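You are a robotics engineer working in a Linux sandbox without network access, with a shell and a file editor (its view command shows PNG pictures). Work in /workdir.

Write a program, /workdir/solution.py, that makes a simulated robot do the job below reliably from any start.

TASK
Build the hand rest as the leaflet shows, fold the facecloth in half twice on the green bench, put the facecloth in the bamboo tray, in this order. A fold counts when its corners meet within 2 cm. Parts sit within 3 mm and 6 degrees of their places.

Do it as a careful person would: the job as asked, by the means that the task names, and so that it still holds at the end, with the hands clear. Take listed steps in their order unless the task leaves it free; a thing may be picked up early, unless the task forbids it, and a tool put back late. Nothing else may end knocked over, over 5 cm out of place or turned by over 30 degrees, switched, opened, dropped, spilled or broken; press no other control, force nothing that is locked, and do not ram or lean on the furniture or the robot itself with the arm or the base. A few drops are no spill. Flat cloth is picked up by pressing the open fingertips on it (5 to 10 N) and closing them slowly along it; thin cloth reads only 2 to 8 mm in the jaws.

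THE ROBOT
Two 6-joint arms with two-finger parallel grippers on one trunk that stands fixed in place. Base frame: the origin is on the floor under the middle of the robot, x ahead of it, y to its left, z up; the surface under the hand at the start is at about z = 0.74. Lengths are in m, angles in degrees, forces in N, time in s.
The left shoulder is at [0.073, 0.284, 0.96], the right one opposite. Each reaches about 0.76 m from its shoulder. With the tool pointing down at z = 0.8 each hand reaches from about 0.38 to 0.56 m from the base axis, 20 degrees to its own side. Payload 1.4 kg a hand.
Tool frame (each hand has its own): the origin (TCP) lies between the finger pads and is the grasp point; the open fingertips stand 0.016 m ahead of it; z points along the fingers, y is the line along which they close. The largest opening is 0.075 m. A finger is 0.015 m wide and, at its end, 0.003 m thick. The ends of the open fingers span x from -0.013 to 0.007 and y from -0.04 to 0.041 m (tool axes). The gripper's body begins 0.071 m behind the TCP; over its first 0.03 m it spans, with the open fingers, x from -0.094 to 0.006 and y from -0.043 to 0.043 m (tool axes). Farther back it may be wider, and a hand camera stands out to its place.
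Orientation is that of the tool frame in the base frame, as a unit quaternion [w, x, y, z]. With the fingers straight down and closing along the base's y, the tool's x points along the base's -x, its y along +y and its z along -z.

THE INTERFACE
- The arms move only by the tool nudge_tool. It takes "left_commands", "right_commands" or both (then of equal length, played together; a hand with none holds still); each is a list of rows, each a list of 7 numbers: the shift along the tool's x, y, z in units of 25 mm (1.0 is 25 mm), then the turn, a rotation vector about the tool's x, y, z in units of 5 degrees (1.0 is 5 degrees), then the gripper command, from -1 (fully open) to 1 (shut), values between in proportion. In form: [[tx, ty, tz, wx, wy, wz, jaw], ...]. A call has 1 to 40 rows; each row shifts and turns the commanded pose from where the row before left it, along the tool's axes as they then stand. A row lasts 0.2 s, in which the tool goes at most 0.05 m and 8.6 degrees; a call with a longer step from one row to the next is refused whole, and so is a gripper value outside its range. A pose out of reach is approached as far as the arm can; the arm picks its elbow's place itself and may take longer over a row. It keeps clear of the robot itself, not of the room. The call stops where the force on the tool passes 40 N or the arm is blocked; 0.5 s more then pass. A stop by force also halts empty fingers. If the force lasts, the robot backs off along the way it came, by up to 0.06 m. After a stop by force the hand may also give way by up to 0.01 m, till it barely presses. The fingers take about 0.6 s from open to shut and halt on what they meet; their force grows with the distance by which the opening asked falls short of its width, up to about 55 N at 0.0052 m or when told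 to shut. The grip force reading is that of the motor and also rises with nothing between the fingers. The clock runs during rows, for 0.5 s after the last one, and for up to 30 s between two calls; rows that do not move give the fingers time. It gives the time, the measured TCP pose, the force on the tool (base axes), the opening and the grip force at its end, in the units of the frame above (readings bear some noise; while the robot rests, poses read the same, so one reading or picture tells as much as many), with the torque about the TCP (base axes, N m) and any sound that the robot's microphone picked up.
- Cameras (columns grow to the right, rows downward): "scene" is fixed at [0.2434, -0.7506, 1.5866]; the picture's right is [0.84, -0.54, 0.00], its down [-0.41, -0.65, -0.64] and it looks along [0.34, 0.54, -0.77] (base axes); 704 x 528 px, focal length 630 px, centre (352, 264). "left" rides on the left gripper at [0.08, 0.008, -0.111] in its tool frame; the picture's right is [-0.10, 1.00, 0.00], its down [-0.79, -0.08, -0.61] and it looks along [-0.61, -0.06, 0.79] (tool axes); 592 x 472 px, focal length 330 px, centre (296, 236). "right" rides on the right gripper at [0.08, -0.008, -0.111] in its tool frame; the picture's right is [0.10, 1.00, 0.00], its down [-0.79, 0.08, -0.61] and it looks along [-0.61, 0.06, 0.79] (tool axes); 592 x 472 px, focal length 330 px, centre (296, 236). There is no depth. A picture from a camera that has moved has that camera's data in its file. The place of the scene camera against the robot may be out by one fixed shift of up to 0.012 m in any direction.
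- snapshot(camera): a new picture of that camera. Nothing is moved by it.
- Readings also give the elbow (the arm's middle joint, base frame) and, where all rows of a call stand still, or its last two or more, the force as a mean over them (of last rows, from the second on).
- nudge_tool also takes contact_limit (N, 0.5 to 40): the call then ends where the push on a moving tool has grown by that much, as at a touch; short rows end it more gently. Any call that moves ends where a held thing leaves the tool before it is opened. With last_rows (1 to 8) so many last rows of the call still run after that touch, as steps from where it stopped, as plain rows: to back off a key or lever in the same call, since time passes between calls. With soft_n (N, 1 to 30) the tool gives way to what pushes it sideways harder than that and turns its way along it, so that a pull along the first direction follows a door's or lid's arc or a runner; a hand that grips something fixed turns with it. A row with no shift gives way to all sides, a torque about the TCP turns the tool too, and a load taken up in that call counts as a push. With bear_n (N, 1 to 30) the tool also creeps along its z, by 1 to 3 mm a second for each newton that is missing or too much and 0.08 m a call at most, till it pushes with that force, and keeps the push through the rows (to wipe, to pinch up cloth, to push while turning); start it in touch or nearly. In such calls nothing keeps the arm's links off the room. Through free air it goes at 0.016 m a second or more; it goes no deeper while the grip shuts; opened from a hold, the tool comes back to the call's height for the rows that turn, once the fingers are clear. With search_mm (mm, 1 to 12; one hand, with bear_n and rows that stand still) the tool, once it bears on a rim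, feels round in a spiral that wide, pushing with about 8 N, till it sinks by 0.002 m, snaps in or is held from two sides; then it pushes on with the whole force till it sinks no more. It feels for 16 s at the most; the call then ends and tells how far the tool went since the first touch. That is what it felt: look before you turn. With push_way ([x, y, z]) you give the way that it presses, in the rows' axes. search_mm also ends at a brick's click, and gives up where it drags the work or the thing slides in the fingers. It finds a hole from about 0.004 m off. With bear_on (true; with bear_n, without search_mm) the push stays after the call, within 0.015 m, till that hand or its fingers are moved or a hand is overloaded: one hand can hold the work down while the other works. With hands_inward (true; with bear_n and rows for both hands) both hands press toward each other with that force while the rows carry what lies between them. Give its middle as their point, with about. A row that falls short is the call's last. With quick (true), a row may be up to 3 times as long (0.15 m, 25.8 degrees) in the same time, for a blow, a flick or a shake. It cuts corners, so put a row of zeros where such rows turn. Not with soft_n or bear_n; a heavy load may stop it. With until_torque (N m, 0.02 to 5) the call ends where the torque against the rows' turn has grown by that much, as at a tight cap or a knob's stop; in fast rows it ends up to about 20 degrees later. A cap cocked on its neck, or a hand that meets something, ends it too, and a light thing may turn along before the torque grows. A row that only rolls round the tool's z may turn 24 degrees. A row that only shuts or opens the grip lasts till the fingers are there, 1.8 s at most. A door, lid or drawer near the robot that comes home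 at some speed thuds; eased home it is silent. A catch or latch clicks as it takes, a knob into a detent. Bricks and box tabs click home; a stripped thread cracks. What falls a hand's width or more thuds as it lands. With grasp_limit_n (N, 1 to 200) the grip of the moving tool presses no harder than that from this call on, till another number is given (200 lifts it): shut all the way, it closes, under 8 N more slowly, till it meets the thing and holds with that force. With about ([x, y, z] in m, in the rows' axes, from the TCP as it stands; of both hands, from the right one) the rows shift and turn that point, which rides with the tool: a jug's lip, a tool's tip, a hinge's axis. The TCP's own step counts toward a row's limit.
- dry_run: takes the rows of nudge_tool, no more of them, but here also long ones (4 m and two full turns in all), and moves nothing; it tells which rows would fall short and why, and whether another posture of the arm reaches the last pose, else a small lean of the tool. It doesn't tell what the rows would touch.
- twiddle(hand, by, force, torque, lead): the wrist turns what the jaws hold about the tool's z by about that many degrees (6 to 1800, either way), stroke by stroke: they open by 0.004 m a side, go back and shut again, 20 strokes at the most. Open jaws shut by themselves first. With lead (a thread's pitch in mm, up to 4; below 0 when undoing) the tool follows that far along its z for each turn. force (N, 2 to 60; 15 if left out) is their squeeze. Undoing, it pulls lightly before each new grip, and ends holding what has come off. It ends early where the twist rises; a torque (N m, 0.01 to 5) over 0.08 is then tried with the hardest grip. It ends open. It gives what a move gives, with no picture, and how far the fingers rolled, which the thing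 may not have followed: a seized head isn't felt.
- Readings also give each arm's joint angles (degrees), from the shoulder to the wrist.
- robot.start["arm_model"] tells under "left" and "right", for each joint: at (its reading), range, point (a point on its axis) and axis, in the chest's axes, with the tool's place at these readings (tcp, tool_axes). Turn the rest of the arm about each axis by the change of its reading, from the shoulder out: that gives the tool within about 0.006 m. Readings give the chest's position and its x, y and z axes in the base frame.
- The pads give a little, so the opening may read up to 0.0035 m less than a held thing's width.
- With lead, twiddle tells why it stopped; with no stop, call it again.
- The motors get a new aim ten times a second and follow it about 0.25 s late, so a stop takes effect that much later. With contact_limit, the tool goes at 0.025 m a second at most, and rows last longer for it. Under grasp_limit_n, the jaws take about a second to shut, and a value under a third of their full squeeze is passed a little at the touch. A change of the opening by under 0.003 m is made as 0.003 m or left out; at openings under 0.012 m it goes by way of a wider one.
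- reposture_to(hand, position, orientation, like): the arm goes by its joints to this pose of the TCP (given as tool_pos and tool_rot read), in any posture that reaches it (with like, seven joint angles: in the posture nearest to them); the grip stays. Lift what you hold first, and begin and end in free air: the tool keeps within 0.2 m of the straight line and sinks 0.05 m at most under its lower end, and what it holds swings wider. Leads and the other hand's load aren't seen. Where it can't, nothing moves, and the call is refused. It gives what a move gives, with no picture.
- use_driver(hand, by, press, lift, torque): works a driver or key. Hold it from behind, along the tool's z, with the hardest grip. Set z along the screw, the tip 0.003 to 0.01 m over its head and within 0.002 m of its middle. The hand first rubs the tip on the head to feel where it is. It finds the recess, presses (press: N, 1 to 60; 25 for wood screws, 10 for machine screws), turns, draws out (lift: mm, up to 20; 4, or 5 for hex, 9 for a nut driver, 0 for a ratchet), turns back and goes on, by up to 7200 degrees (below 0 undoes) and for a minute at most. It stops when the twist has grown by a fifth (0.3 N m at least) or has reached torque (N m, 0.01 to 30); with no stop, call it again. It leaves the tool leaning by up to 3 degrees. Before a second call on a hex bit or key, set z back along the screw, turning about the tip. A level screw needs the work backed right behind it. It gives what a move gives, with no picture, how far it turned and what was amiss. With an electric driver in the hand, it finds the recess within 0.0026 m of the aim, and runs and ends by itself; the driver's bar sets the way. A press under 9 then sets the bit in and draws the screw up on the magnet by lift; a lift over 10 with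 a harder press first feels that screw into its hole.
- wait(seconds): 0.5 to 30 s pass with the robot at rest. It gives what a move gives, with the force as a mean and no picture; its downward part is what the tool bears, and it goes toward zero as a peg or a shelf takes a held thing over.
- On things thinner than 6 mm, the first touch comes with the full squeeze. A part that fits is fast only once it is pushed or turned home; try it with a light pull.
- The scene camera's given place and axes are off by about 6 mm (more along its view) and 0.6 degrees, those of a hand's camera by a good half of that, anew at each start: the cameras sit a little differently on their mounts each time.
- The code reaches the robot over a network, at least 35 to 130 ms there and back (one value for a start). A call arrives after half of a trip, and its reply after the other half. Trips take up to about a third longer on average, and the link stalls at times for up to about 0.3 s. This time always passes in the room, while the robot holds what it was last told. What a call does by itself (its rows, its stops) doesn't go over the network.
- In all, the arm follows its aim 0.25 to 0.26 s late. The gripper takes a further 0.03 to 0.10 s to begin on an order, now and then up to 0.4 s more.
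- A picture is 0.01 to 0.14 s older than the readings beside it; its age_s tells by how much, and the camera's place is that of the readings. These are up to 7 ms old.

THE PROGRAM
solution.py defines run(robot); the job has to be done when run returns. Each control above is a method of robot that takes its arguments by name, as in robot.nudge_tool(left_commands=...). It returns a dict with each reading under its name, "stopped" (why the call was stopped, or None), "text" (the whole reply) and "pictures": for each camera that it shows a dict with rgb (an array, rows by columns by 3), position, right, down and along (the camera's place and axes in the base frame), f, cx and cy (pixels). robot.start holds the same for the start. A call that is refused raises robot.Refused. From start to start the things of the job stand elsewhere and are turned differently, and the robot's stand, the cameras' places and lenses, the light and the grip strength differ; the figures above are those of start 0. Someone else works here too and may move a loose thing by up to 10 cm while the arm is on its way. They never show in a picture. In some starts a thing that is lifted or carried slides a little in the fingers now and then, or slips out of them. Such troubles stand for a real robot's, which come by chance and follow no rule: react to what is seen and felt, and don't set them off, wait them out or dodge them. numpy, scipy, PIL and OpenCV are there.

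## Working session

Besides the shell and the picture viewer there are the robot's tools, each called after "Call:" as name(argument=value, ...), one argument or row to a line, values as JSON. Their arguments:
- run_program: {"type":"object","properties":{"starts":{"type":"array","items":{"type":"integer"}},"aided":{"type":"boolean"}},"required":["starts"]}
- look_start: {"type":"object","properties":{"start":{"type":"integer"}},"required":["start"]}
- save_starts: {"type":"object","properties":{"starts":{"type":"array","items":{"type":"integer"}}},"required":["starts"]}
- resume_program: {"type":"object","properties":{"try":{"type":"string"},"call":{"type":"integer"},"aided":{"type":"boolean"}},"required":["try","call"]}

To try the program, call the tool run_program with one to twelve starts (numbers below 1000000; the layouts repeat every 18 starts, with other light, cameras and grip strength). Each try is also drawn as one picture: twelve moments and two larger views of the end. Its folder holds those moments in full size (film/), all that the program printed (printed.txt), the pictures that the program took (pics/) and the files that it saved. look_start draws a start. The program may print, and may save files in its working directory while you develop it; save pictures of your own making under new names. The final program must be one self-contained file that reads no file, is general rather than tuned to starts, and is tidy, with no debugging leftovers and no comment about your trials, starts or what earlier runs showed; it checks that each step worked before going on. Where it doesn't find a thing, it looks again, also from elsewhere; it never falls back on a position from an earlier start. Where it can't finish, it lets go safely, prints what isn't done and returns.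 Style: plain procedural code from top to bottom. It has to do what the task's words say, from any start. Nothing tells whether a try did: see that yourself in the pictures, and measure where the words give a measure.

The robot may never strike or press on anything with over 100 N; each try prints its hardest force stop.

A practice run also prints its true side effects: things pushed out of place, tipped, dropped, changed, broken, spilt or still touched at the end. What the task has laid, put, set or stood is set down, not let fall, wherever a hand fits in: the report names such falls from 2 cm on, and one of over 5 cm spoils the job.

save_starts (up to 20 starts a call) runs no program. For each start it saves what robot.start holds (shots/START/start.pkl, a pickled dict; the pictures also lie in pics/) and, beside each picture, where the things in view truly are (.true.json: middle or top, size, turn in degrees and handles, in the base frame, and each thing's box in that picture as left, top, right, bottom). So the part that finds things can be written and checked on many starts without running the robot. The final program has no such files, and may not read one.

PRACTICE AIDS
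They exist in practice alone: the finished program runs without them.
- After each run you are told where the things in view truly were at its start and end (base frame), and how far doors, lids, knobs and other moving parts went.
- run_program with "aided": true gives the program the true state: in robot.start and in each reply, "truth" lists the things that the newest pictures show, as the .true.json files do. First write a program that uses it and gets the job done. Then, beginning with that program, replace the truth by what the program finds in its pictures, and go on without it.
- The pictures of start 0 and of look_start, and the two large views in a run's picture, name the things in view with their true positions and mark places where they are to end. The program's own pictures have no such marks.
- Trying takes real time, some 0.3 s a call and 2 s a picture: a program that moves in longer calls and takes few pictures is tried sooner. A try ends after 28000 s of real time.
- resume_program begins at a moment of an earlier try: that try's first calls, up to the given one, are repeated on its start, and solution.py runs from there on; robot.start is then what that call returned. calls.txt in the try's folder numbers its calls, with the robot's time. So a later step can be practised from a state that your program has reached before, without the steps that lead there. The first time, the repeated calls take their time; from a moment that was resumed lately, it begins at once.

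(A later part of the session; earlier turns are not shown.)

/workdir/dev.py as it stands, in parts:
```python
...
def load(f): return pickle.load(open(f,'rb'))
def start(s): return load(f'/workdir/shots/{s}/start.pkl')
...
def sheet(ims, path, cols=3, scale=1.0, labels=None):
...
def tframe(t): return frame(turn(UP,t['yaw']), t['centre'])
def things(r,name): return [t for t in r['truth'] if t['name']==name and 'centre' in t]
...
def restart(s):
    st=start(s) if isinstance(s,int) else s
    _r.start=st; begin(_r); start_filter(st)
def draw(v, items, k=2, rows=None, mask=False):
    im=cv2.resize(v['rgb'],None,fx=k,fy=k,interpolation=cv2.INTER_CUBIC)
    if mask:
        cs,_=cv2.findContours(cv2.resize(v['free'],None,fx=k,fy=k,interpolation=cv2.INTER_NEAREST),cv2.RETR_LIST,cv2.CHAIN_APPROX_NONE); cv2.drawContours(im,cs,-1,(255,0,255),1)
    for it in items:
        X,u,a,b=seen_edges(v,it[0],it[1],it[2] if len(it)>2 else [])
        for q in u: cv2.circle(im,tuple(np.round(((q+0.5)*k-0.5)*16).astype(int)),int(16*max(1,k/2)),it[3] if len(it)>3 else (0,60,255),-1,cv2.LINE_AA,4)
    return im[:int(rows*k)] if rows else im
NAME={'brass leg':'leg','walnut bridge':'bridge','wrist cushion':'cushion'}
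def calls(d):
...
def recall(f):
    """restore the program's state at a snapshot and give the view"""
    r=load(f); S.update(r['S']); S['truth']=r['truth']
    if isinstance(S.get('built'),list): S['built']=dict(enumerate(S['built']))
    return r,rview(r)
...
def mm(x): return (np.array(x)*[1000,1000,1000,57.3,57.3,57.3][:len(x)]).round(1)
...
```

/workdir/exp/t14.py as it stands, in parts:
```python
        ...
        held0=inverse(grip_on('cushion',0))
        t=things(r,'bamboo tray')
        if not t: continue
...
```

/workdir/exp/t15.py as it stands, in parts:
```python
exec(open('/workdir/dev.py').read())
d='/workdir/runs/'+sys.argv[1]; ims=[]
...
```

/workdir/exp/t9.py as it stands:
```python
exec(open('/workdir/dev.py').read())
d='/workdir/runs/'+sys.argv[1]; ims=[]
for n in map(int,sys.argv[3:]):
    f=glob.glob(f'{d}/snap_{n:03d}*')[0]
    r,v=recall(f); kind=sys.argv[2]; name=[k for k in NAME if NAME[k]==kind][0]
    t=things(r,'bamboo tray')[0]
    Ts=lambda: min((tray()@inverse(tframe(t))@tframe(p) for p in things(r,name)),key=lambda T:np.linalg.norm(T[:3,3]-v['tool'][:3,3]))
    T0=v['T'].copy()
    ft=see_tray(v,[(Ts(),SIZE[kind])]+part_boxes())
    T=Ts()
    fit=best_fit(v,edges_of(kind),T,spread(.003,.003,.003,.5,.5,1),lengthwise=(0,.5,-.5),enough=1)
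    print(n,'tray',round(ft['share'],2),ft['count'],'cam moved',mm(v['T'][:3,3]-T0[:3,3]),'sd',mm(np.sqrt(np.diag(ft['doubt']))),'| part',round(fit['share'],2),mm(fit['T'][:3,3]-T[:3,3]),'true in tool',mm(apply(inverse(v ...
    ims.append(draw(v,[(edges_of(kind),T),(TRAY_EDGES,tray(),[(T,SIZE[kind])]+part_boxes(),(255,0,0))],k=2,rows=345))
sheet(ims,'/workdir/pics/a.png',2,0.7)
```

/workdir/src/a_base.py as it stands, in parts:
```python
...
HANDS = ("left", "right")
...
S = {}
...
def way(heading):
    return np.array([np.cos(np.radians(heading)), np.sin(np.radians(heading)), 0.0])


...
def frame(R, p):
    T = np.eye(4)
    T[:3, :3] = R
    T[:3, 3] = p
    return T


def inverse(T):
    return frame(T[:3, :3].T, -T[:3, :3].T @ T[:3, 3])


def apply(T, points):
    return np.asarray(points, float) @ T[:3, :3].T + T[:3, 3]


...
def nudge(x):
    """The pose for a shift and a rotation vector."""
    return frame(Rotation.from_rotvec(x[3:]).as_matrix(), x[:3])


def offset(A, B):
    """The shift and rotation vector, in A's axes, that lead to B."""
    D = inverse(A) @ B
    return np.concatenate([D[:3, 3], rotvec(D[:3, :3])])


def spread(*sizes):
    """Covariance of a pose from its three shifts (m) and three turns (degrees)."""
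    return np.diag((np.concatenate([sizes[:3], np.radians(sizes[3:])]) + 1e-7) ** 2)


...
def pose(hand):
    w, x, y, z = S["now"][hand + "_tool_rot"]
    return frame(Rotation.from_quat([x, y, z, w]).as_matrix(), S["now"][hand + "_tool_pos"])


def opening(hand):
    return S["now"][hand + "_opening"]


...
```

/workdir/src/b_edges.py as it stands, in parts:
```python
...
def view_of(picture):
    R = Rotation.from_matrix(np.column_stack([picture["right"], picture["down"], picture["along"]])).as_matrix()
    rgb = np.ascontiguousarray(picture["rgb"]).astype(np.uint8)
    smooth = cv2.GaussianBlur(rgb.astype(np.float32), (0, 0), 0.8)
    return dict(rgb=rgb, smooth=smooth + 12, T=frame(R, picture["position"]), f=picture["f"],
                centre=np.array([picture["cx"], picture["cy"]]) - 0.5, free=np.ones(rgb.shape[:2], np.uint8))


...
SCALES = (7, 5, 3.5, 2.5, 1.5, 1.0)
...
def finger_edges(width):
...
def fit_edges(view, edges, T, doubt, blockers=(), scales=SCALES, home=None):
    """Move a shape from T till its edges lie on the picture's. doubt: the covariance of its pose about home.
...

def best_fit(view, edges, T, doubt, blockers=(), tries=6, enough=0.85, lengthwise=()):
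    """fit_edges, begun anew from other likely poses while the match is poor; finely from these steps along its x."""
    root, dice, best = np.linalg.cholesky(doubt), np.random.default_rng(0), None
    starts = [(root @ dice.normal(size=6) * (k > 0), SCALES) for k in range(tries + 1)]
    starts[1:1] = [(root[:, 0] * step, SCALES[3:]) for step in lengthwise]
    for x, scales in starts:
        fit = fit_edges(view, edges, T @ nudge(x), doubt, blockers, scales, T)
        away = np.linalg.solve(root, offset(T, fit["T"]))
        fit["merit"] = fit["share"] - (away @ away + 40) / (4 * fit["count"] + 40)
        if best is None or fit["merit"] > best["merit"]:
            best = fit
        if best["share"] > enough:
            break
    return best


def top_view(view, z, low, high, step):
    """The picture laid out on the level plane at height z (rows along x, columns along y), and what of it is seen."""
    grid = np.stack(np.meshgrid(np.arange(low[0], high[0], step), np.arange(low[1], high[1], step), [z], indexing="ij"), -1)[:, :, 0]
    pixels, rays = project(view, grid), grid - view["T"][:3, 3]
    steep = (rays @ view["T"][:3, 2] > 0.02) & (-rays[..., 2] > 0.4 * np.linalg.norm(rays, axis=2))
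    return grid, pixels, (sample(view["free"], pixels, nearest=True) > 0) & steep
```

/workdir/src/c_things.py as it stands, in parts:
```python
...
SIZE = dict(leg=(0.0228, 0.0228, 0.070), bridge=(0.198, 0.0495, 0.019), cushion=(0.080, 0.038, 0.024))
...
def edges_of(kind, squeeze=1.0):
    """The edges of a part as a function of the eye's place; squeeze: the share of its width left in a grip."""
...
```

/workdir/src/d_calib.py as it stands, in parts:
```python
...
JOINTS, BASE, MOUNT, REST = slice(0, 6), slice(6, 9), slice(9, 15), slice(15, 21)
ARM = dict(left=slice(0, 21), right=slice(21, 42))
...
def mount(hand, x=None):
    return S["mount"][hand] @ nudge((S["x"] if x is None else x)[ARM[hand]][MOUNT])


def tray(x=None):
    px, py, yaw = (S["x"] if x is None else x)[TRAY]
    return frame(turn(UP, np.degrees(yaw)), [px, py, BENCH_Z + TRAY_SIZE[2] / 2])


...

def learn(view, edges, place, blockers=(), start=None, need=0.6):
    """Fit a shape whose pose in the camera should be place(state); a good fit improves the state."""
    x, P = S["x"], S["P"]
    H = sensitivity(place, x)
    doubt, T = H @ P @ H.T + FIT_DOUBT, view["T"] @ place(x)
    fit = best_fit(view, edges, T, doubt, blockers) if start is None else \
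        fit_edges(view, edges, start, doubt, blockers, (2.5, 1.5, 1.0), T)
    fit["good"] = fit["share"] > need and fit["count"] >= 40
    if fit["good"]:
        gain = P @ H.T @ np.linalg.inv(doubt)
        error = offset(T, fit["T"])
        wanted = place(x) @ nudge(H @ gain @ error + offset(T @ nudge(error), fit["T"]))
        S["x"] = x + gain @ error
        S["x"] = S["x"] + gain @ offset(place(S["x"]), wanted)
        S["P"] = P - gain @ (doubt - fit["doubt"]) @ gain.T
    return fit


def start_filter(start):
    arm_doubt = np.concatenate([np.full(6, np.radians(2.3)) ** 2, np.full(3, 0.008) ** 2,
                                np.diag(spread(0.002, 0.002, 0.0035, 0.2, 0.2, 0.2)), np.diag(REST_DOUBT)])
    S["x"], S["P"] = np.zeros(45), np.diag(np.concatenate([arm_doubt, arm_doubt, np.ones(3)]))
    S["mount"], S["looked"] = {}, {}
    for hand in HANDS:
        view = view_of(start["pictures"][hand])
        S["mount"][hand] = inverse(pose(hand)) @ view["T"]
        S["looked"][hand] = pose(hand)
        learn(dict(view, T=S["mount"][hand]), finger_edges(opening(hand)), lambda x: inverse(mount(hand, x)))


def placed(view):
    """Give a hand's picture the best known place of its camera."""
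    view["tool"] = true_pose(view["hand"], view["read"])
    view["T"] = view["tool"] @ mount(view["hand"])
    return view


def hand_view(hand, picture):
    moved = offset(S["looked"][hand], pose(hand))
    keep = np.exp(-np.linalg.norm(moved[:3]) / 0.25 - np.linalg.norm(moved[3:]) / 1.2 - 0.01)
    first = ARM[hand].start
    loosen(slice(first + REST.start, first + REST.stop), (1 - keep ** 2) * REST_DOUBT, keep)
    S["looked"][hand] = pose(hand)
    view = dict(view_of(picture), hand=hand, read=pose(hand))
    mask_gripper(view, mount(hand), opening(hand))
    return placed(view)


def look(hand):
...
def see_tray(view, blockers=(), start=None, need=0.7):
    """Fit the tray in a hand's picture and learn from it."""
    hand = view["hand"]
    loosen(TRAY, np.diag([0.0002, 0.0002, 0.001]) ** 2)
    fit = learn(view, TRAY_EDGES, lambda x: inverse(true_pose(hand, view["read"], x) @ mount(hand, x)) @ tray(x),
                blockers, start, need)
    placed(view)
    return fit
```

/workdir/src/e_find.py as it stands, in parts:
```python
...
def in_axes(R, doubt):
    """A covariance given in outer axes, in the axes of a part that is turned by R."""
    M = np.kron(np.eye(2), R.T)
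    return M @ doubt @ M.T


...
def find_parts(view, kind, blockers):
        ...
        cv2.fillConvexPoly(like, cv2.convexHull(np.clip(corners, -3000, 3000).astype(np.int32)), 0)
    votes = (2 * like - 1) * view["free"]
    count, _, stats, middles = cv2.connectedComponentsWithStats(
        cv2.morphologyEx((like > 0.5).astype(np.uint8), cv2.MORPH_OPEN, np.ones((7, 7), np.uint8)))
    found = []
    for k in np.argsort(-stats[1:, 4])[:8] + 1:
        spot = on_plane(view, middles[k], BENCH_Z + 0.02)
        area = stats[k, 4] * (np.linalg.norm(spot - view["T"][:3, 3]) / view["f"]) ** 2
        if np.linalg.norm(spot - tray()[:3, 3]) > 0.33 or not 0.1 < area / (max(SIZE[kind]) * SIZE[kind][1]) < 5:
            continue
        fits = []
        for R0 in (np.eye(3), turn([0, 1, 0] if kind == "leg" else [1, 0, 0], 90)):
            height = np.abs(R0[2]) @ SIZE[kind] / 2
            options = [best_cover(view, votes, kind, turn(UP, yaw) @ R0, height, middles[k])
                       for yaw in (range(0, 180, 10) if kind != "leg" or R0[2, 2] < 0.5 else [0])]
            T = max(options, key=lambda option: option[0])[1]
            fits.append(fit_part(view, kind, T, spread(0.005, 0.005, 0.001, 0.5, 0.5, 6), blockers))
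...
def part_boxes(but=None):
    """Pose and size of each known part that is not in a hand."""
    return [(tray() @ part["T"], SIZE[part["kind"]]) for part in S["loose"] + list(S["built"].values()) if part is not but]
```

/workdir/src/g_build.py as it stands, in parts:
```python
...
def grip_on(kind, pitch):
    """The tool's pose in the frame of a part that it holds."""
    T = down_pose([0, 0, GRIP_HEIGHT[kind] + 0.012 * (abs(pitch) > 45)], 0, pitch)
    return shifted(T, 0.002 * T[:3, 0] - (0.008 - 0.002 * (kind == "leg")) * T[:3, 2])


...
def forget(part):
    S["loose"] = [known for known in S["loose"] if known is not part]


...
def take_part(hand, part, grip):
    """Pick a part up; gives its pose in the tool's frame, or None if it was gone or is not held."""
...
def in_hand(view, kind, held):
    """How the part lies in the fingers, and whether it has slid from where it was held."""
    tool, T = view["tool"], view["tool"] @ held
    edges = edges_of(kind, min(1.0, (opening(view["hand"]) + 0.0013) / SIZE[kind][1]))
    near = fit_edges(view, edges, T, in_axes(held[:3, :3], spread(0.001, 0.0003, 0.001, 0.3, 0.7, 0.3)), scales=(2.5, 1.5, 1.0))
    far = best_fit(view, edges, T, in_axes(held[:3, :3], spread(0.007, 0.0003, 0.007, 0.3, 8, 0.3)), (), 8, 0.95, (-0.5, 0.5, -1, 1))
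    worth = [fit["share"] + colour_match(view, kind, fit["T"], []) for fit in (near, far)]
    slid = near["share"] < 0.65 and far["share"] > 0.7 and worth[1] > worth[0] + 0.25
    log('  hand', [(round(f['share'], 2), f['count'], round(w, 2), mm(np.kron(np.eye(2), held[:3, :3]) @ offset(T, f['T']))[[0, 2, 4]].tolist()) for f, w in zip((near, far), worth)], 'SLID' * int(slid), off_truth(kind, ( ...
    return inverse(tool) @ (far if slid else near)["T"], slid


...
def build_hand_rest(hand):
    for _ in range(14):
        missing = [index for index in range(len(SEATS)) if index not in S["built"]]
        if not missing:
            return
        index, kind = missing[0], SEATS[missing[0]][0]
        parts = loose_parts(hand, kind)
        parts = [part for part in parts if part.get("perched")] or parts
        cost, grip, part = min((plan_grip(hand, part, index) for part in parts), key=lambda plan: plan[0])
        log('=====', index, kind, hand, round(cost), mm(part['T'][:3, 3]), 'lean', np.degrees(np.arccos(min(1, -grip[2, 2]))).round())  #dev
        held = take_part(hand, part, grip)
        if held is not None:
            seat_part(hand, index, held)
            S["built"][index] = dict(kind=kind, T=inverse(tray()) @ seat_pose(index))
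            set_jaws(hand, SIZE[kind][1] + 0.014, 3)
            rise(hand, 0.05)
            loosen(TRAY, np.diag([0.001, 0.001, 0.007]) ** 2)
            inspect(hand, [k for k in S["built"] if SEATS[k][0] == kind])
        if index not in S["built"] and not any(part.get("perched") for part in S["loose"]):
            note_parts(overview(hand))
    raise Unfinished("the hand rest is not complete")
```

View /workdir/pics/a.png

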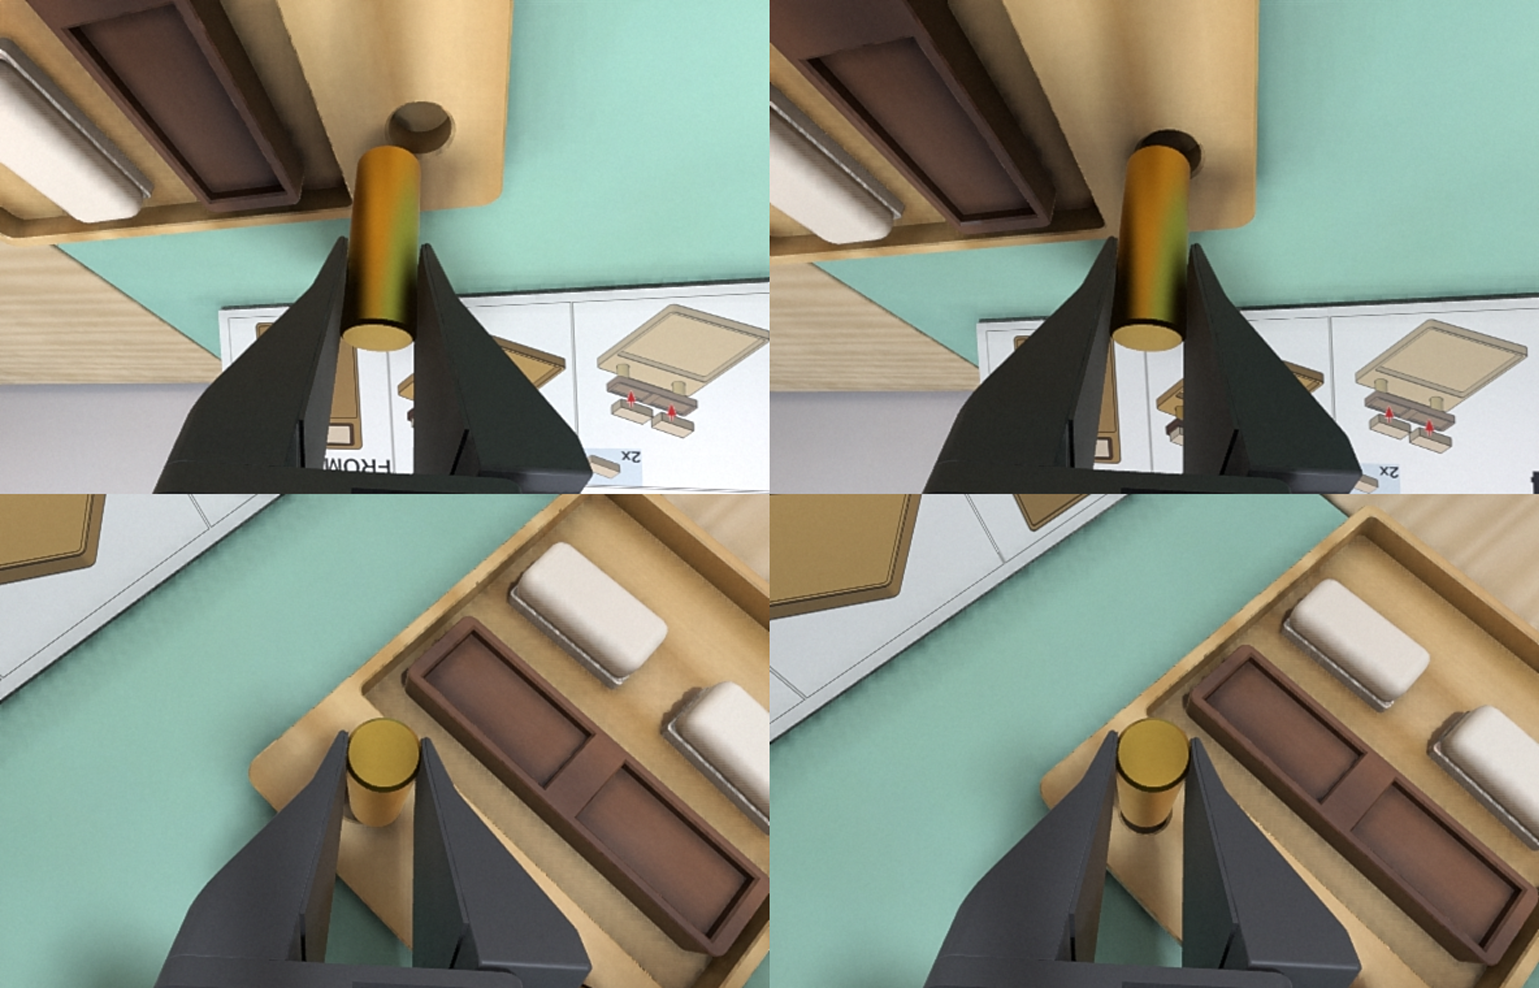

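```bash
cd /workdir && cat > exp/t16.py <<'E'
exec(open('/workdir/dev.py').read())
f='/workdir/runs/011_start30/snap_010_right_tray_view.pkl'
r,v=recall(f)
held=inverse(grip_on('leg',25))
see_tray(v,[(v['tool']@held,SIZE['leg'])]+part_boxes())
t=things(r,'bamboo tray')[0]
Tt=min((tray()@inverse(tframe(t))@tframe(p) for p in things(r,'brass leg')),key=lambda T:np.linalg.norm(T[:3,3]-v['tool'][:3,3]))
print(mm(held[:3,3]), mm(apply(inverse(v['tool']),Tt[:3,3])), (inverse(v['tool'])@Tt)[:3,2], held[:3,2])
T=v['tool']@held
ims=[]
for sp in [(0.001,0.0003,0.001,0.3,0.7,0.3),(0.001,0.001,0.001,1,0.7,1),(0.002,0.001,0.002,1,2,1)]:
    near=fit_edges(v,edges_of('leg'),T,in_axes(held[:3,:3],spread(*sp)),scales=(2.5,1.5,1.0))
    print(near['share'],mm(np.kron(np.eye(2), held[:3, :3]) @ offset(T, near['T'])))
    ims.append(draw(v,[(edges_of('leg'),near['T']),(finger_edges(0.023),v['tool'],[],(255,0,0))],k=4,mask=True)[300:1200,900:1500])
sheet(ims,'/workdir/pics/a.png',3,0.9)
E
python3 exp/t16.py
```

```text
[ 2.2  0.  15.1] [ 3.4 -2.  14.4] [-0.414  -0.0135 -0.9102] [-0.4226  0.     -0.9063]
0.32929423451423645 [ 0.8  0.5  0.2 -0.2  0.1  0.1]
0.9584177136421204 [ 0.4 -2.4  0.9 -0.1 -0.1  0. ]
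0.9518284201622009 [ 0.2 -2.4  1.1 -0.  -0.1  0. ]
```

View /workdir/pics/a.png

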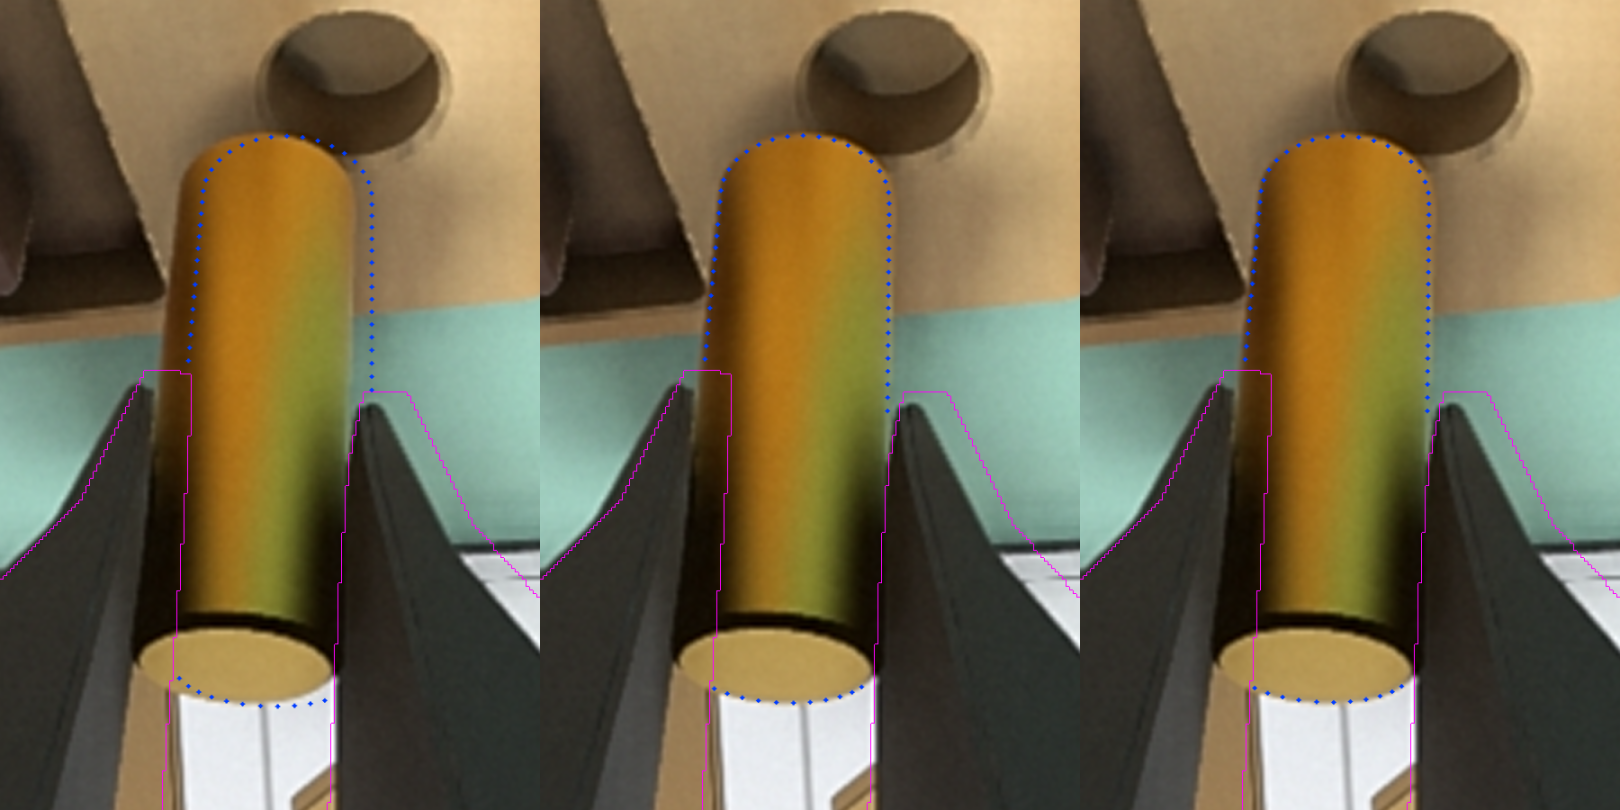

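```bash
cd /workdir && python3 - <<'E'
p='src/b_edges.py'; s=open(p).read()
old=s[s.index('def best_fit('):s.index('def top_view(')]
new='''def best_fit(view, edges, T, doubt, blockers=(), tries=6, enough=0.85, lengthwise=(), hop=0.0):
    """fit_edges, begun anew from other likely poses while the match is poor; finely from these steps along its x.
    With hop, the best fit is also tried that far to each side, where it may have taken one line for its neighbour."""
    root, dice, fits = np.linalg.cholesky(doubt), np.random.default_rng(0), []

    def attempt(start, scales):
        fit = fit_edges(view, edges, start, doubt, blockers, scales, T)
        away = np.linalg.solve(root, offset(T, fit["T"]))
        fits.append(dict(fit, merit=fit["share"] - (away @ away + 40) / (4 * fit["count"] + 40)))
        return max(fits, key=lambda fit: fit["merit"])

    starts = [(root @ dice.normal(size=6) * (k > 0), SCALES) for k in range(tries + 1)]
    starts[1:1] = [(root[:, 0] * step, SCALES[3:]) for step in lengthwise]
    for x, scales in starts:
        best = attempt(T @ nudge(x), scales)
        if best["share"] > enough:
            break
    for heading in range(0, 360 * (hop > 0), 90):
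        best = attempt(best["T"] @ frame(np.eye(3), hop * way(heading)), SCALES[2:])
    return best


'''
s=s.replace(old,new); open(p,'w').write(s)
p='src/d_calib.py'; s=open(p).read()
s=s.replace('def learn(view, edges, place, blockers=(), start=None, need=0.6):','def learn(view, edges, place, blockers=(), start=None, need=0.6, hop=0.0):')
s=s.replace('best_fit(view, edges, T, doubt, blockers) if start','best_fit(view, edges, T, doubt, blockers, hop=hop) if start')
s=s.replace('''                blockers, start, need)''','''                blockers, start, need, hop=0.007)''')
open(p,'w').write(s)
p='src/g_build.py'; s=open(p).read()
s=s.replace('spread(0.001, 0.0003, 0.001, 0.3, 0.7, 0.3)), scales=(2.5, 1.5, 1.0))','spread(0.001, 0.001, 0.001, 0.5, 0.7, 0.5)), scales=SCALES[2:])')
s=s.replace('spread(0.007, 0.0003, 0.007, 0.3, 8, 0.3)','spread(0.007, 0.001, 0.007, 0.5, 8, 0.5)')
open(p,'w').write(s)
E
python3 exp/t9.py 011_start28 leg 8 9 12 13; python3 - <<'E'
exec(open('/workdir/dev.py').read())
for d in sorted(glob.glob('/workdir/runs/011_start*')):
    fs=sorted(glob.glob(d+'/snap_*'))
    a=load(fs[0]);b=load(fs[-1]);h=b['cam']
    print(d[-2:],mm(a['S']['x'][ARM[h]][MOUNT]),mm(b['S']['x'][ARM[h]][MOUNT]), np.degrees(b['S']['x'][ARM[h]][JOINTS]).round(1))
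E
```

```text
8 tray 0.95 134 cam moved [-0.4 -1.1 -1.8] sd [0.5 0.3 0.7 0.3 0.3 0.2] | part 0.93 [-1.   0.2 -1.4] true in tool [-1.1 -1.7 62.1] fit in tool [-0.9 -0.6 63.4]
9 tray 0.96 98 cam moved [ 1.  -5.6 -1.1] sd [0.6 0.5 0.9 0.3 0.2 0.2] | part 0.95 [ 0.   0.7 -1.8] true in tool [ 2.2 -0.5 13.3] fit in tool [ 1.7 -0.3 15.2]
12 tray 0.95 101 cam moved [-0.2 -1.3 -1.7] sd [0.6 0.4 0.9 0.3 0.2 0.2] | part 0.95 [ 0.   0.9 -1.8] true in tool [ 2.1 -1.1 14.4] fit in tool [ 1.4 -0.8 16.3]
13 tray 0.94 302 cam moved [-0.1 -0.5  0.2] sd [0.2 0.2 0.4 0.2 0.2 0.1] | part 0.71 [ 1.4  1.  -1.1] true in tool [ -68.9 -126.2  187.3] fit in tool [ -70.5 -125.4  188.4]
17 [-0.2 -3.5 -2.3  0.  -0.  -0.1] [-0.2 -3.9 -2.2 -0.3  0.  -0. ] [-1.1 -1.2  1.4  2.4  0.1  2.1]
18 [-3.6  2.2 -4.6 -0.1 -0.1 -0. ] [-3.6  1.6 -4.4 -0.4 -0.1 -0. ] [-0.8 -0.2  0.6  1.1 -0.7 -3.8]
19 [-2.6 -0.7 -7.7 -0.  -0.   0.1] [-2.5 -1.1 -7.5 -0.3 -0.1  0.1] [-0.3 -0.8  1.2 -3.3  1.3  3.7]
22 [-1.5  1.1 -2.7 -0.1 -0.1 -0. ] [-1.4  0.9 -2.5 -0.2 -0.1 -0.1] [ 1.3 -0.5  1.2  0.5 -2.5  1. ]
23 [-1.5 -0.6 -4.1 -0.  -0.  -0. ] [-1.4 -0.8 -4.  -0.2 -0.  -0. ] [-0.7 -0.4  0.7  0.2 -1.7  0.6]
24 [-2.5  3.  -5.5 -0.1 -0.1 -0. ] [-2.2  2.9 -4.9 -0.2 -0.2 -0.1] [-0.5 -0.3  0.8 -2.1 -1.1 -1.1]
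25 [ 1.3 -0.9 -4.4  0.   0.1  0. ] [ 1.3 -1.1 -4.5 -0.1  0.1  0. ] [-2.6 -0.7  1.  -3.3 -0.3 -0.4]
27 [ 1.1  2.3 -5.1 -0.1 -0.  -0.1] [ 1.3  2.  -4.8 -0.3 -0.  -0.1] [-1.3 -0.6  0.9  0.7  1.7  0. ]
28 [ 2.1  2.   2.8 -0.1  0.1  0.1] [ 1.7  2.   3.3 -0.1  0.1  0.1] [-0.5 -0.5  1.  -0.8  1.   0. ]
29 [-0.3  3.9  2.6 -0.1 -0.  -0. ] [-0.4  3.8  2.6 -0.2  0.   0. ] [ 0.1 -0.4  0.6  1.9  1.2  0.9]
30 [-1.6  4.9  1.2 -0.2 -0.  -0. ] [-0.8  4.2  4.6 -0.4 -0.  -0.1] [ 2.2 -1.6  2.1 -2.2 -1.3  2.5]
33 [-0.5  2.1  7.7 -0.1  0.   0.2] [-0.6  1.9  7.7 -0.2  0.2  0.2] [-0.5 -1.   1.2  0.7 -0.   3.1]
```

```bash
cd /workdir && cat > exp/t17.py <<'E'
exec(open('/workdir/dev.py').read())
P0=S['P'].copy()
for d in sorted(glob.glob('/workdir/runs/011_start*')):
    fs=sorted(glob.glob(d+'/snap_*'))
    out=[]
    for f in fs[:3]+[g for g in fs if 'tray_view' in g][4:6]:
        r=load(f); h=r['cam']; S.update(r['S']); S['now']=r['now']
        v=view_of(r['pic']); M=S['mount'][h]
        own=dict(v,T=M)
        fit=best_fit(own,finger_edges(opening(h)),np.eye(4),spread(.003,.003,.003,.2,.2,.2),tries=10,enough=0.95)
        cur=M@inverse(mount(h))
        chk=fit_edges(own,finger_edges(opening(h)),cur,spread(.0001,.0001,.0001,.01,.01,.01),scales=(1,))
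        out.append((round(opening(h),3),round(fit['share'],2),round(chk['share'],2),mm(fit['T'][:3,3]-cur[:3,3]).tolist()))
    print(d[-2:],out)
E
python3 exp/t17.py
```

```text
17 [(0.075, 0.98, 0.98, [-0.1, 0.0, -0.2]), (0.045, 0.94, 0.94, [-0.3, 0.0, 0.6]), (0.045, 0.89, 0.86, [-0.3, -0.0, 0.6]), (0.022, 0.86, 0.86, [-0.0, 0.0, -0.6]), (0.075, 0.98, 0.96, [-0.4, -0.1, -0.0])]
18 [(0.075, 0.98, 0.98, [0.0, 0.1, 0.1]), (0.045, 0.95, 0.94, [0.1, 0.0, 0.3]), (0.045, 0.93, 0.91, [0.1, 0.1, -0.0]), (0.023, 0.89, 0.9, [0.4, 0.0, -1.3]), (0.075, 0.99, 0.99, [-0.1, 0.2, 0.0])]
19 [(0.075, 0.99, 0.99, [-0.0, 0.1, -0.0]), (0.045, 0.96, 0.96, [0.1, -0.1, -0.0]), (0.045, 0.93, 0.93, [0.1, -0.1, -0.1]), (0.023, 0.85, 0.84, [0.2, -0.0, -1.1]), (0.075, 0.99, 0.99, [-0.2, 0.1, 0.0])]
22 [(0.075, 0.99, 0.99, [-0.0, 0.1, 0.0]), (0.045, 0.93, 0.94, [0.0, -0.1, 0.2]), (0.045, 0.86, 0.85, [-0.1, -0.0, 0.5]), (0.023, 0.85, 0.85, [0.1, -0.0, -0.5]), (0.074, 0.99, 0.99, [0.2, 0.0, -0.4])]
23 [(0.075, 0.93, 0.93, [-0.1, 0.0, -0.1]), (0.045, 0.89, 0.89, [0.2, -0.0, -0.1]), (0.045, 0.88, 0.88, [0.2, -0.1, -0.1]), (0.023, 0.88, 0.89, [0.7, 0.0, -1.3]), (0.075, 0.99, 0.99, [-0.2, 0.1, 0.2])]
24 [(0.075, 0.97, 0.97, [0.0, 0.1, 0.3]), (0.075, 0.99, 0.99, [0.1, 0.0, 0.0]), (0.045, 0.98, 0.98, [0.2, -0.1, -0.3]), (0.023, 0.86, 0.86, [0.5, -0.2, -1.1]), (0.075, 0.97, 0.96, [-0.1, 0.1, 0.5])]
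25 [(0.075, 0.98, 0.98, [-0.0, -0.0, -0.0]), (0.045, 0.94, 0.91, [-0.3, 0.0, 0.5]), (0.045, 0.91, 0.9, [-0.3, 0.0, 0.4]), (0.023, 0.9, 0.88, [0.4, -0.0, -1.0]), (0.074, 0.98, 0.98, [-0.0, -0.0, -0.1])]
27 [(0.075, 0.98, 0.98, [0.0, -0.1, -0.0]), (0.045, 0.96, 0.95, [-0.2, -0.0, 0.5]), (0.045, 0.93, 0.92, [-0.2, 0.0, 0.5]), (0.023, 0.86, 0.87, [0.6, -0.1, -1.4]), (0.075, 0.99, 0.99, [0.1, -0.0, -0.2])]
28 [(0.075, 0.96, 0.97, [-0.0, -0.1, 0.3]), (0.045, 0.97, 0.97, [-0.3, -0.1, 0.8]), (0.045, 0.94, 0.94, [-0.4, 0.0, 0.9]), (0.023, 0.86, 0.86, [-1.0, 0.1, 1.7]), (0.075, 0.99, 0.99, [-0.1, 0.0, 0.2])]
29 [(0.075, 0.99, 0.98, [0.0, 0.0, 0.2]), (0.075, 0.98, 0.98, [0.0, -0.0, 0.2]), (0.045, 0.99, 0.97, [-0.5, 0.1, 1.1]), (0.023, 0.86, 0.84, [-0.9, 0.1, 1.8]), (0.023, 0.86, 0.84, [-0.9, 0.1, 1.7])]
30 [(0.075, 0.98, 0.56, [4.6, -3.0, -8.2]), (0.045, 0.93, 0.2, [4.4, -3.1, -7.2]), (0.045, 0.9, 0.23, [4.3, -3.1, -7.1]), (0.023, 0.87, 0.12, [2.5, -2.9, -4.5]), (0.075, 0.98, 0.57, [4.1, -2.9, -7.9])]
33 [(0.075, 0.97, 0.96, [0.1, 0.0, -0.0]), (0.075, 0.94, 0.92, [0.1, 0.0, 0.0]), (0.045, 0.94, 0.94, [-0.4, 0.0, 1.1]), (0.023, 0.83, 0.84, [-1.4, 0.3, 2.6]), (0.023, 0.81, 0.84, [-1.5, 0.3, 2.7])]
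```

```bash
cd /workdir && python3 - <<'E'
p='src/d_calib.py'; s=open(p).read()
s=s.replace('best_fit(view, edges, T, doubt, blockers, hop=hop) if start','best_fit(view, edges, T, doubt, blockers, 10, max(0.85, need), hop=hop) if start')
old=s[s.index('    S["mount"], S["looked"] = {}, {}'):s.index('def placed(')]
new='''    S["mount"] = {hand: inverse(pose(hand)) @ view_of(start["pictures"][hand])["T"] for hand in HANDS}
    S["looked"], S["fingers seen"] = {hand: pose(hand) for hand in HANDS}, {hand: False for hand in HANDS}


'''
s=s.replace(old,new)
s=s.replace('''    view = dict(view_of(picture), hand=hand, read=pose(hand))
''','''    view = dict(view_of(picture), hand=hand, read=pose(hand))
    if not S["fingers seen"][hand] and opening(hand) > 0.07:
        S["fingers seen"][hand] = learn(dict(view, T=S["mount"][hand]), finger_edges(opening(hand)),
                                        lambda x: inverse(mount(hand, x)), need=0.9)["good"]
''')
open(p,'w').write(s)
p='dev.py'; s=open(p).read()
s=s.replace("    r=load(f); S.update(r['S']);","    r=load(f); S['fingers seen']=dict(left=True,right=True); S.update(r['S']);")
open(p,'w').write(s)
E
python3 - <<'E'
exec(open('/workdir/dev.py').read())
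for s in range(18):
    st=start(s); restart(st)
    for h in HANDS: hand_view(h,st['pictures'][h])
    print(s,S['fingers seen'],end='; ')
E
cat exp/common.py exp/e3.py; cat runs/011_start33/log.txt | grep -B6 -A3 "cut short" | cut -c1-200 | head -30
```

```text
0 {'left': True, 'right': True}; 1 {'left': True, 'right': True}; 2 {'left': True, 'right': True}; 3 {'left': True, 'right': True}; 4 {'left': True, 'right': True}; 5 {'left': True, 'right': True}; 6 {'left': True, 'right': True}; 7 {'left': True, 'right': True}; 8 {'left': True, 'right': True}; 9 {'left': True, 'right': True}; 10 {'left': True, 'right': True}; 11 {'left': True, 'right': True}; 12 {'left': True, 'right': True}; 13 {'left': True, 'right': True}; 14 {'left': True, 'right': True}; 15 {'left': True, 'right': True}; 16 {'left': True, 'right': True}; 17 {'left': True, 'right': True}; 
def resync(*hands):
    for h in hands: S['aim'][h] = pose(h)

def tip_pose(p, heading, pitch=0, roll=0):
    T = down_pose(p, heading, pitch, roll)
    return shifted(T, -TIP * T[:3, 2])

def best_pose(hand, p, closing, spread=0, margin=6):
    best = None
    for flip in (90, -90):
        for d in np.arange(-spread, spread + 1, 10):
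            for pitch in range(-20, 41, 5):
                T = tip_pose(p, closing + flip + d, pitch)
                s = min(slack(hand, T), slack(hand, shifted(T, [0, 0, 0.05])))
                cost = abs(pitch) + 0.5 * abs(d) + 30 * max(0, margin - s) + 0.05 * abs(joints(hand, T)[0][5])
                if best is None or cost < best[0]: best = (cost, T, s)
    return best[1], best[2]

def lean_to(hand, T, margin=6):
    """the pose T, tipped outward about the fingertips as far as needed to reach it"""
    tip = apply(T, [0, 0, TIP]); axis = np.cross(unit((tip - S['arm'][hand]['base']) * [1, 1, 0]), UP)
    for a in range(0, 70, 3):
        R = turn(axis, a) @ T[:3, :3]
        L = frame(R, tip - TIP * R[:, 2])
        if slack(hand, L) >= margin: return L
    log('cannot reach', hand, tip)
    return L

def at(T, p):
    return frame(T[:3, :3], np.array(p) - TIP * T[:3, 2])

def pinch(poses, width=0.04, force=7):
    hs = list(poses)
    move_both({h: [shifted(T, [0, 0, 0.07])] for h, T in poses.items()}, widths={h: width for h in hs})
    move_both({h: [shifted(T, [0, 0, 0.008])] for h, T in poses.items()}, speed=0.1)
    play({h: [S['aim'][h]] * 6 for h in hs}, bear_n=force)
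    for h in hs: show('bear', h)
    play({h: [S['aim'][h]] * 7 for h in hs}, {h: np.linspace(width, 0, 8)[1:] for h in hs}, bear_n=force)
    for h in hs: show('closed', h)
    move_both({h: [shifted(S['aim'][h], [0, 0, 0.04])] for h in hs}, speed=0.1)
    for h in hs: show('lifted', h)
    resync(*hs)

def home(hands=HANDS):
    move_both({h: [down_pose([0.26, 0.3 if h == 'left' else -0.3, 0.97], 0)] for h in hands})

def run(robot):
    dev_begin(robot)
    t0 = time.time()
    c = cshow('start'); C = np.array(c['own_corners']); mid = np.array(c['centre'])
    bench = truth('green bench', 'top')[0]; edge = bench['top'][0] - 0.3475
    h = 'left'
    # drag
    shift = np.array([0.47, 0.04, 0]) - C[2] * [1, 1, 0]
    p = mid + 0.045 * unit(shift); p[2] = 0.76
    T, s = best_pose(h, p, heading_of(shift), 40); log('drag', shift, s)
    pinch({h: T}, 0.05); snap(h, 'pinched')
    move(h, shifted(pose(h), shift), speed=0.1); show('dragged', h)
    set_jaws(h, 0.05, 2)
    move(h, shifted(pose(h), [0, 0, 0.1]))
    home(); c = cshow('dragged'); C = np.array(c['own_corners'])
    e = unit((C[3] - C[2]) * [1, 1, 0]); n = np.cross(UP, e)
    poses = {}
    for h, k, d in (('right', 2, unit(e + n)), ('left', 3, unit(n - e))):
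        p = C[k] + 0.025 * d; p[2] = 0.746
        poses[h], s = best_pose(h, p, heading_of(d), 20); log(h, p, s)
    pinch(poses); snap('left', 'pinched'); snap('right', 'pinched')
    y0 = 0.05; W = 0.225
    R0 = {'right': down_pose([0, 0, 0], 45), 'left': down_pose([0, 0, 0], -45)}
    def both(points, **kw):
        move_both({h: [lean_to(h, at(R0[h], [x, y0 + (W if h == 'left' else 0), z])) for x, z in points] for h in HANDS}, **kw)
        for h in HANDS: show('both', h)
    both([(0.44, 0.86), (0.44, 1.06)], speed=0.12); cshow('hang')
    both([(0.54, 1.05)], speed=0.12)
    both([(0.54, 0.98), (0.42, 0.85), (0.29, 0.76)], speed=0.1); cshow('laid')
    play({h: [S['aim'][h]] * 2 for h in HANDS}, {h: 0.035 for h in HANDS})
    move_both({h: [shifted(S['aim'][h], [0, 0, 0.08])] for h in HANDS})
    home(); cshow('end'); snap('left', 'end')
    print('wall', time.time() - t0, S['now']['t'])
[ 129.9]   high -2.7 [ 0.8 -0.8 -2.7 -0.1 -0.1  0.1]
[ 130.8] eased      r p=[ 0.4154 -0.3782  0.844 ] err=[0. 0. 0.] rot=[0. 0. 0.] F=[-2.5, 0.4, 2.0] open=0.033 ff=55.6 stop=stopped in row 2 (right hand): the force on the tool changed by as much as wa
[ 137.8]   tray 0.97 112
[ 137.8]   bridge 0.92 218 [ 0.4  0.2  0.3 -0.   0.   0. ] err [-0.6 -2.   0.3]
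[ 137.8]   sits 3 0.99 64 0.69 [-0.4  0.5 -2.2 -0.2 -0.2  0.1] off 0.9 [([-49.1, 112.2, 81.0], 0, 0), ([56.4, -51.5, 8.0], 2, 0)]
[ 137.8] ===== 4 cushion right 1106 [ 133.4 -203.7    1.1] lean 0.0
[ 140.6]   cut short: None  reach, approached as far as the arm can: row 9 (row 9: the arm would meet the robot's body; short by 0.009 m and 1.0 degrees)
right joints allow a turn about the tool's z of: [0.0, -250.0]
chest position: [-0.0002, -0.0, 0.9599]
chest axes: [[1.0, 0.0, 0.0001], [0.0, 1.0, 0.0], [-0.0001, 0.0, 1.0]]
[ 141.4]   cut short: None d out of reach, approached as far as the arm can: row 1 (row 1: the arm would meet the robot's body; short by 0.01 m and 1.0 degrees)
right joints allow a turn about the tool's z of: [0.0, -250.0]
chest position: [-0.0001, -0.0, 0.9599]
chest axes: [[1.0, 0.0, 0.0], [0.0, 1.0, 0.0], [0.0, 0.0, 1.0]]
[ 142.2]   cut short: None d out of reach, approached as far as the arm can: row 1 (row 1: the arm would meet the robot's body; short by 0.01 m and 1.0 degrees)
right joints allow a turn about the tool's z of: [0.0, -250.0]
chest position: [-0.0001, -0.0, 0.9599]
chest axes: [[1.0, 0.0, 0.0], [0.0, 1.0, 0.0], [0.0, 0.0, 1.0]]
```

```bash
cd /workdir && python3 - <<'E'
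p='src/g_build.py'; s=open(p).read()
s=s.replace('''        held = take_part(hand, part, grip)
''','''        if cost > 1000:
            forget(part)
            continue
        held = take_part(hand, part, grip)
''')
open(p,'w').write(s)
p='src/e_find.py'; s=open(p).read()
s=s.replace('''        if np.linalg.norm(spot - tray()[:3, 3]) > 0.33 or not 0.1''','''        if np.linalg.norm(spot - tray()[:3, 3]) > 0.33 or spot[0] < 0.17 or not 0.1''')
open(p,'w').write(s)
E
ls runs | tr '\n' ' '; ls runs/003* runs/004* | head -70; cat runs/004*/log.txt | cut -c1-260 | head -40
```

```text
002_start0 003_start0 003_start13 003_start4 003_start7 004_start14 005_start10 005_start14 006_start1 006_start10 006_start13 006_start16 006_start5 006_start8 007_start0 007_start10 007_start7 008_start1 008_start12 008_start13 008_start14 008_start15 008_start16 008_start17 008_start2 008_start3 008_start5 008_start6 008_start8 009_start18 009_start19 009_start20 009_start22 009_start23 009_start24 009_start25 009_start27 009_start28 009_start29 009_start30 009_start33 010_start5 011_start17 011_start18 011_start19 011_start22 011_start23 011_start24 011_start25 011_start27 011_start28 011_start29 011_start30 011_start33 runs/003_start0:
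calls.txt
film
film.png
pics
printed.txt
snap_001_right_look.pkl
snap_002_right_look.pkl
snap_003_right_look.pkl
snap_004_right_look.pkl
snap_005_left_look.pkl
snap_006_left_look.pkl
snap_007_left_look.pkl
snap_008_left_look.pkl
snap_009_scene_.pkl
solution.py

runs/003_start13:
calls.txt
film
film.png
pics
printed.txt
snap_001_right_look.pkl
snap_002_right_look.pkl
snap_003_right_look.pkl
snap_004_right_look.pkl
snap_005_left_look.pkl
snap_006_left_look.pkl
snap_007_left_look.pkl
snap_008_left_look.pkl
snap_009_scene_.pkl
solution.py

runs/003_start4:
calls.txt
film
film.png
pics
printed.txt
snap_001_right_look.pkl
snap_002_right_look.pkl
snap_003_right_look.pkl
snap_004_right_look.pkl
snap_005_left_look.pkl
snap_006_left_look.pkl
snap_007_left_look.pkl
snap_008_left_look.pkl
snap_009_scene_.pkl
solution.py

runs/003_start7:
calls.txt
film
film.png
pics
printed.txt
snap_001_right_look.pkl
snap_002_right_look.pkl
snap_003_right_look.pkl
snap_004_right_look.pkl
snap_005_left_look.pkl
snap_006_left_look.pkl
snap_007_left_look.pkl
snap_008_left_look.pkl
snap_009_scene_.pkl
solution.py

runs/004_start14:
calls.txtcat: 'runs/004*/log.txt': No such file or directory
```

```bash
cd /workdir && ls runs/004_start14 runs/005_start14 runs/005_start10; cat runs/005_start14/printed.txt | cut -c1-330 | head -40; python3 - <<'E'
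exec(open('/workdir/dev.py').read())
ims=[]
for s in (0,13,4,7):
    for f in sorted(glob.glob(f'/workdir/runs/003_start{s}/snap_00[56]*')):
        r=load(f); im=r['pic']['rgb'].copy(); v=view_of(r['pic'])
        ims.append(im[::-1,::-1][90:])
sheet(ims,'/workdir/pics/a.png',3,1.0)
E
```

```text
runs/004_start14:
calls.txt
film
film.png
pics
printed.txt
snap_001_left_above.pkl
snap_002_left_bear.pkl
snap_003_left_closed.pkl
snap_004_left_lift.pkl
snap_005_scene_lift.pkl
snap_006_scene_lift2.pkl
snap_007_scene_hang.pkl
snap_008_scene_lay.pkl
snap_009_scene_end.pkl
snap_010_left_end.pkl
solution.py

runs/005_start10:
calls.txt
film
film.png
log.txt
pics
printed.txt
snap_001_scene_start.pkl
snap_002_left_pinched.pkl
snap_003_scene_dragged.pkl
snap_004_left_pinched.pkl
snap_005_right_pinched.pkl
snap_006_scene_hang.pkl
snap_007_scene_laid.pkl
snap_008_scene_end.pkl
snap_009_left_end.pkl
solution.py

runs/005_start14:
calls.txt
film
film.png
log.txt
pics
printed.txt
snap_001_scene_start.pkl
snap_002_left_pinched.pkl
snap_003_scene_dragged.pkl
snap_004_left_pinched.pkl
snap_005_right_pinched.pkl
snap_006_scene_hang.pkl
snap_007_scene_laid.pkl
snap_008_scene_end.pkl
snap_009_left_end.pkl
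solution.py
wall 156.0174765586853 55.9
```

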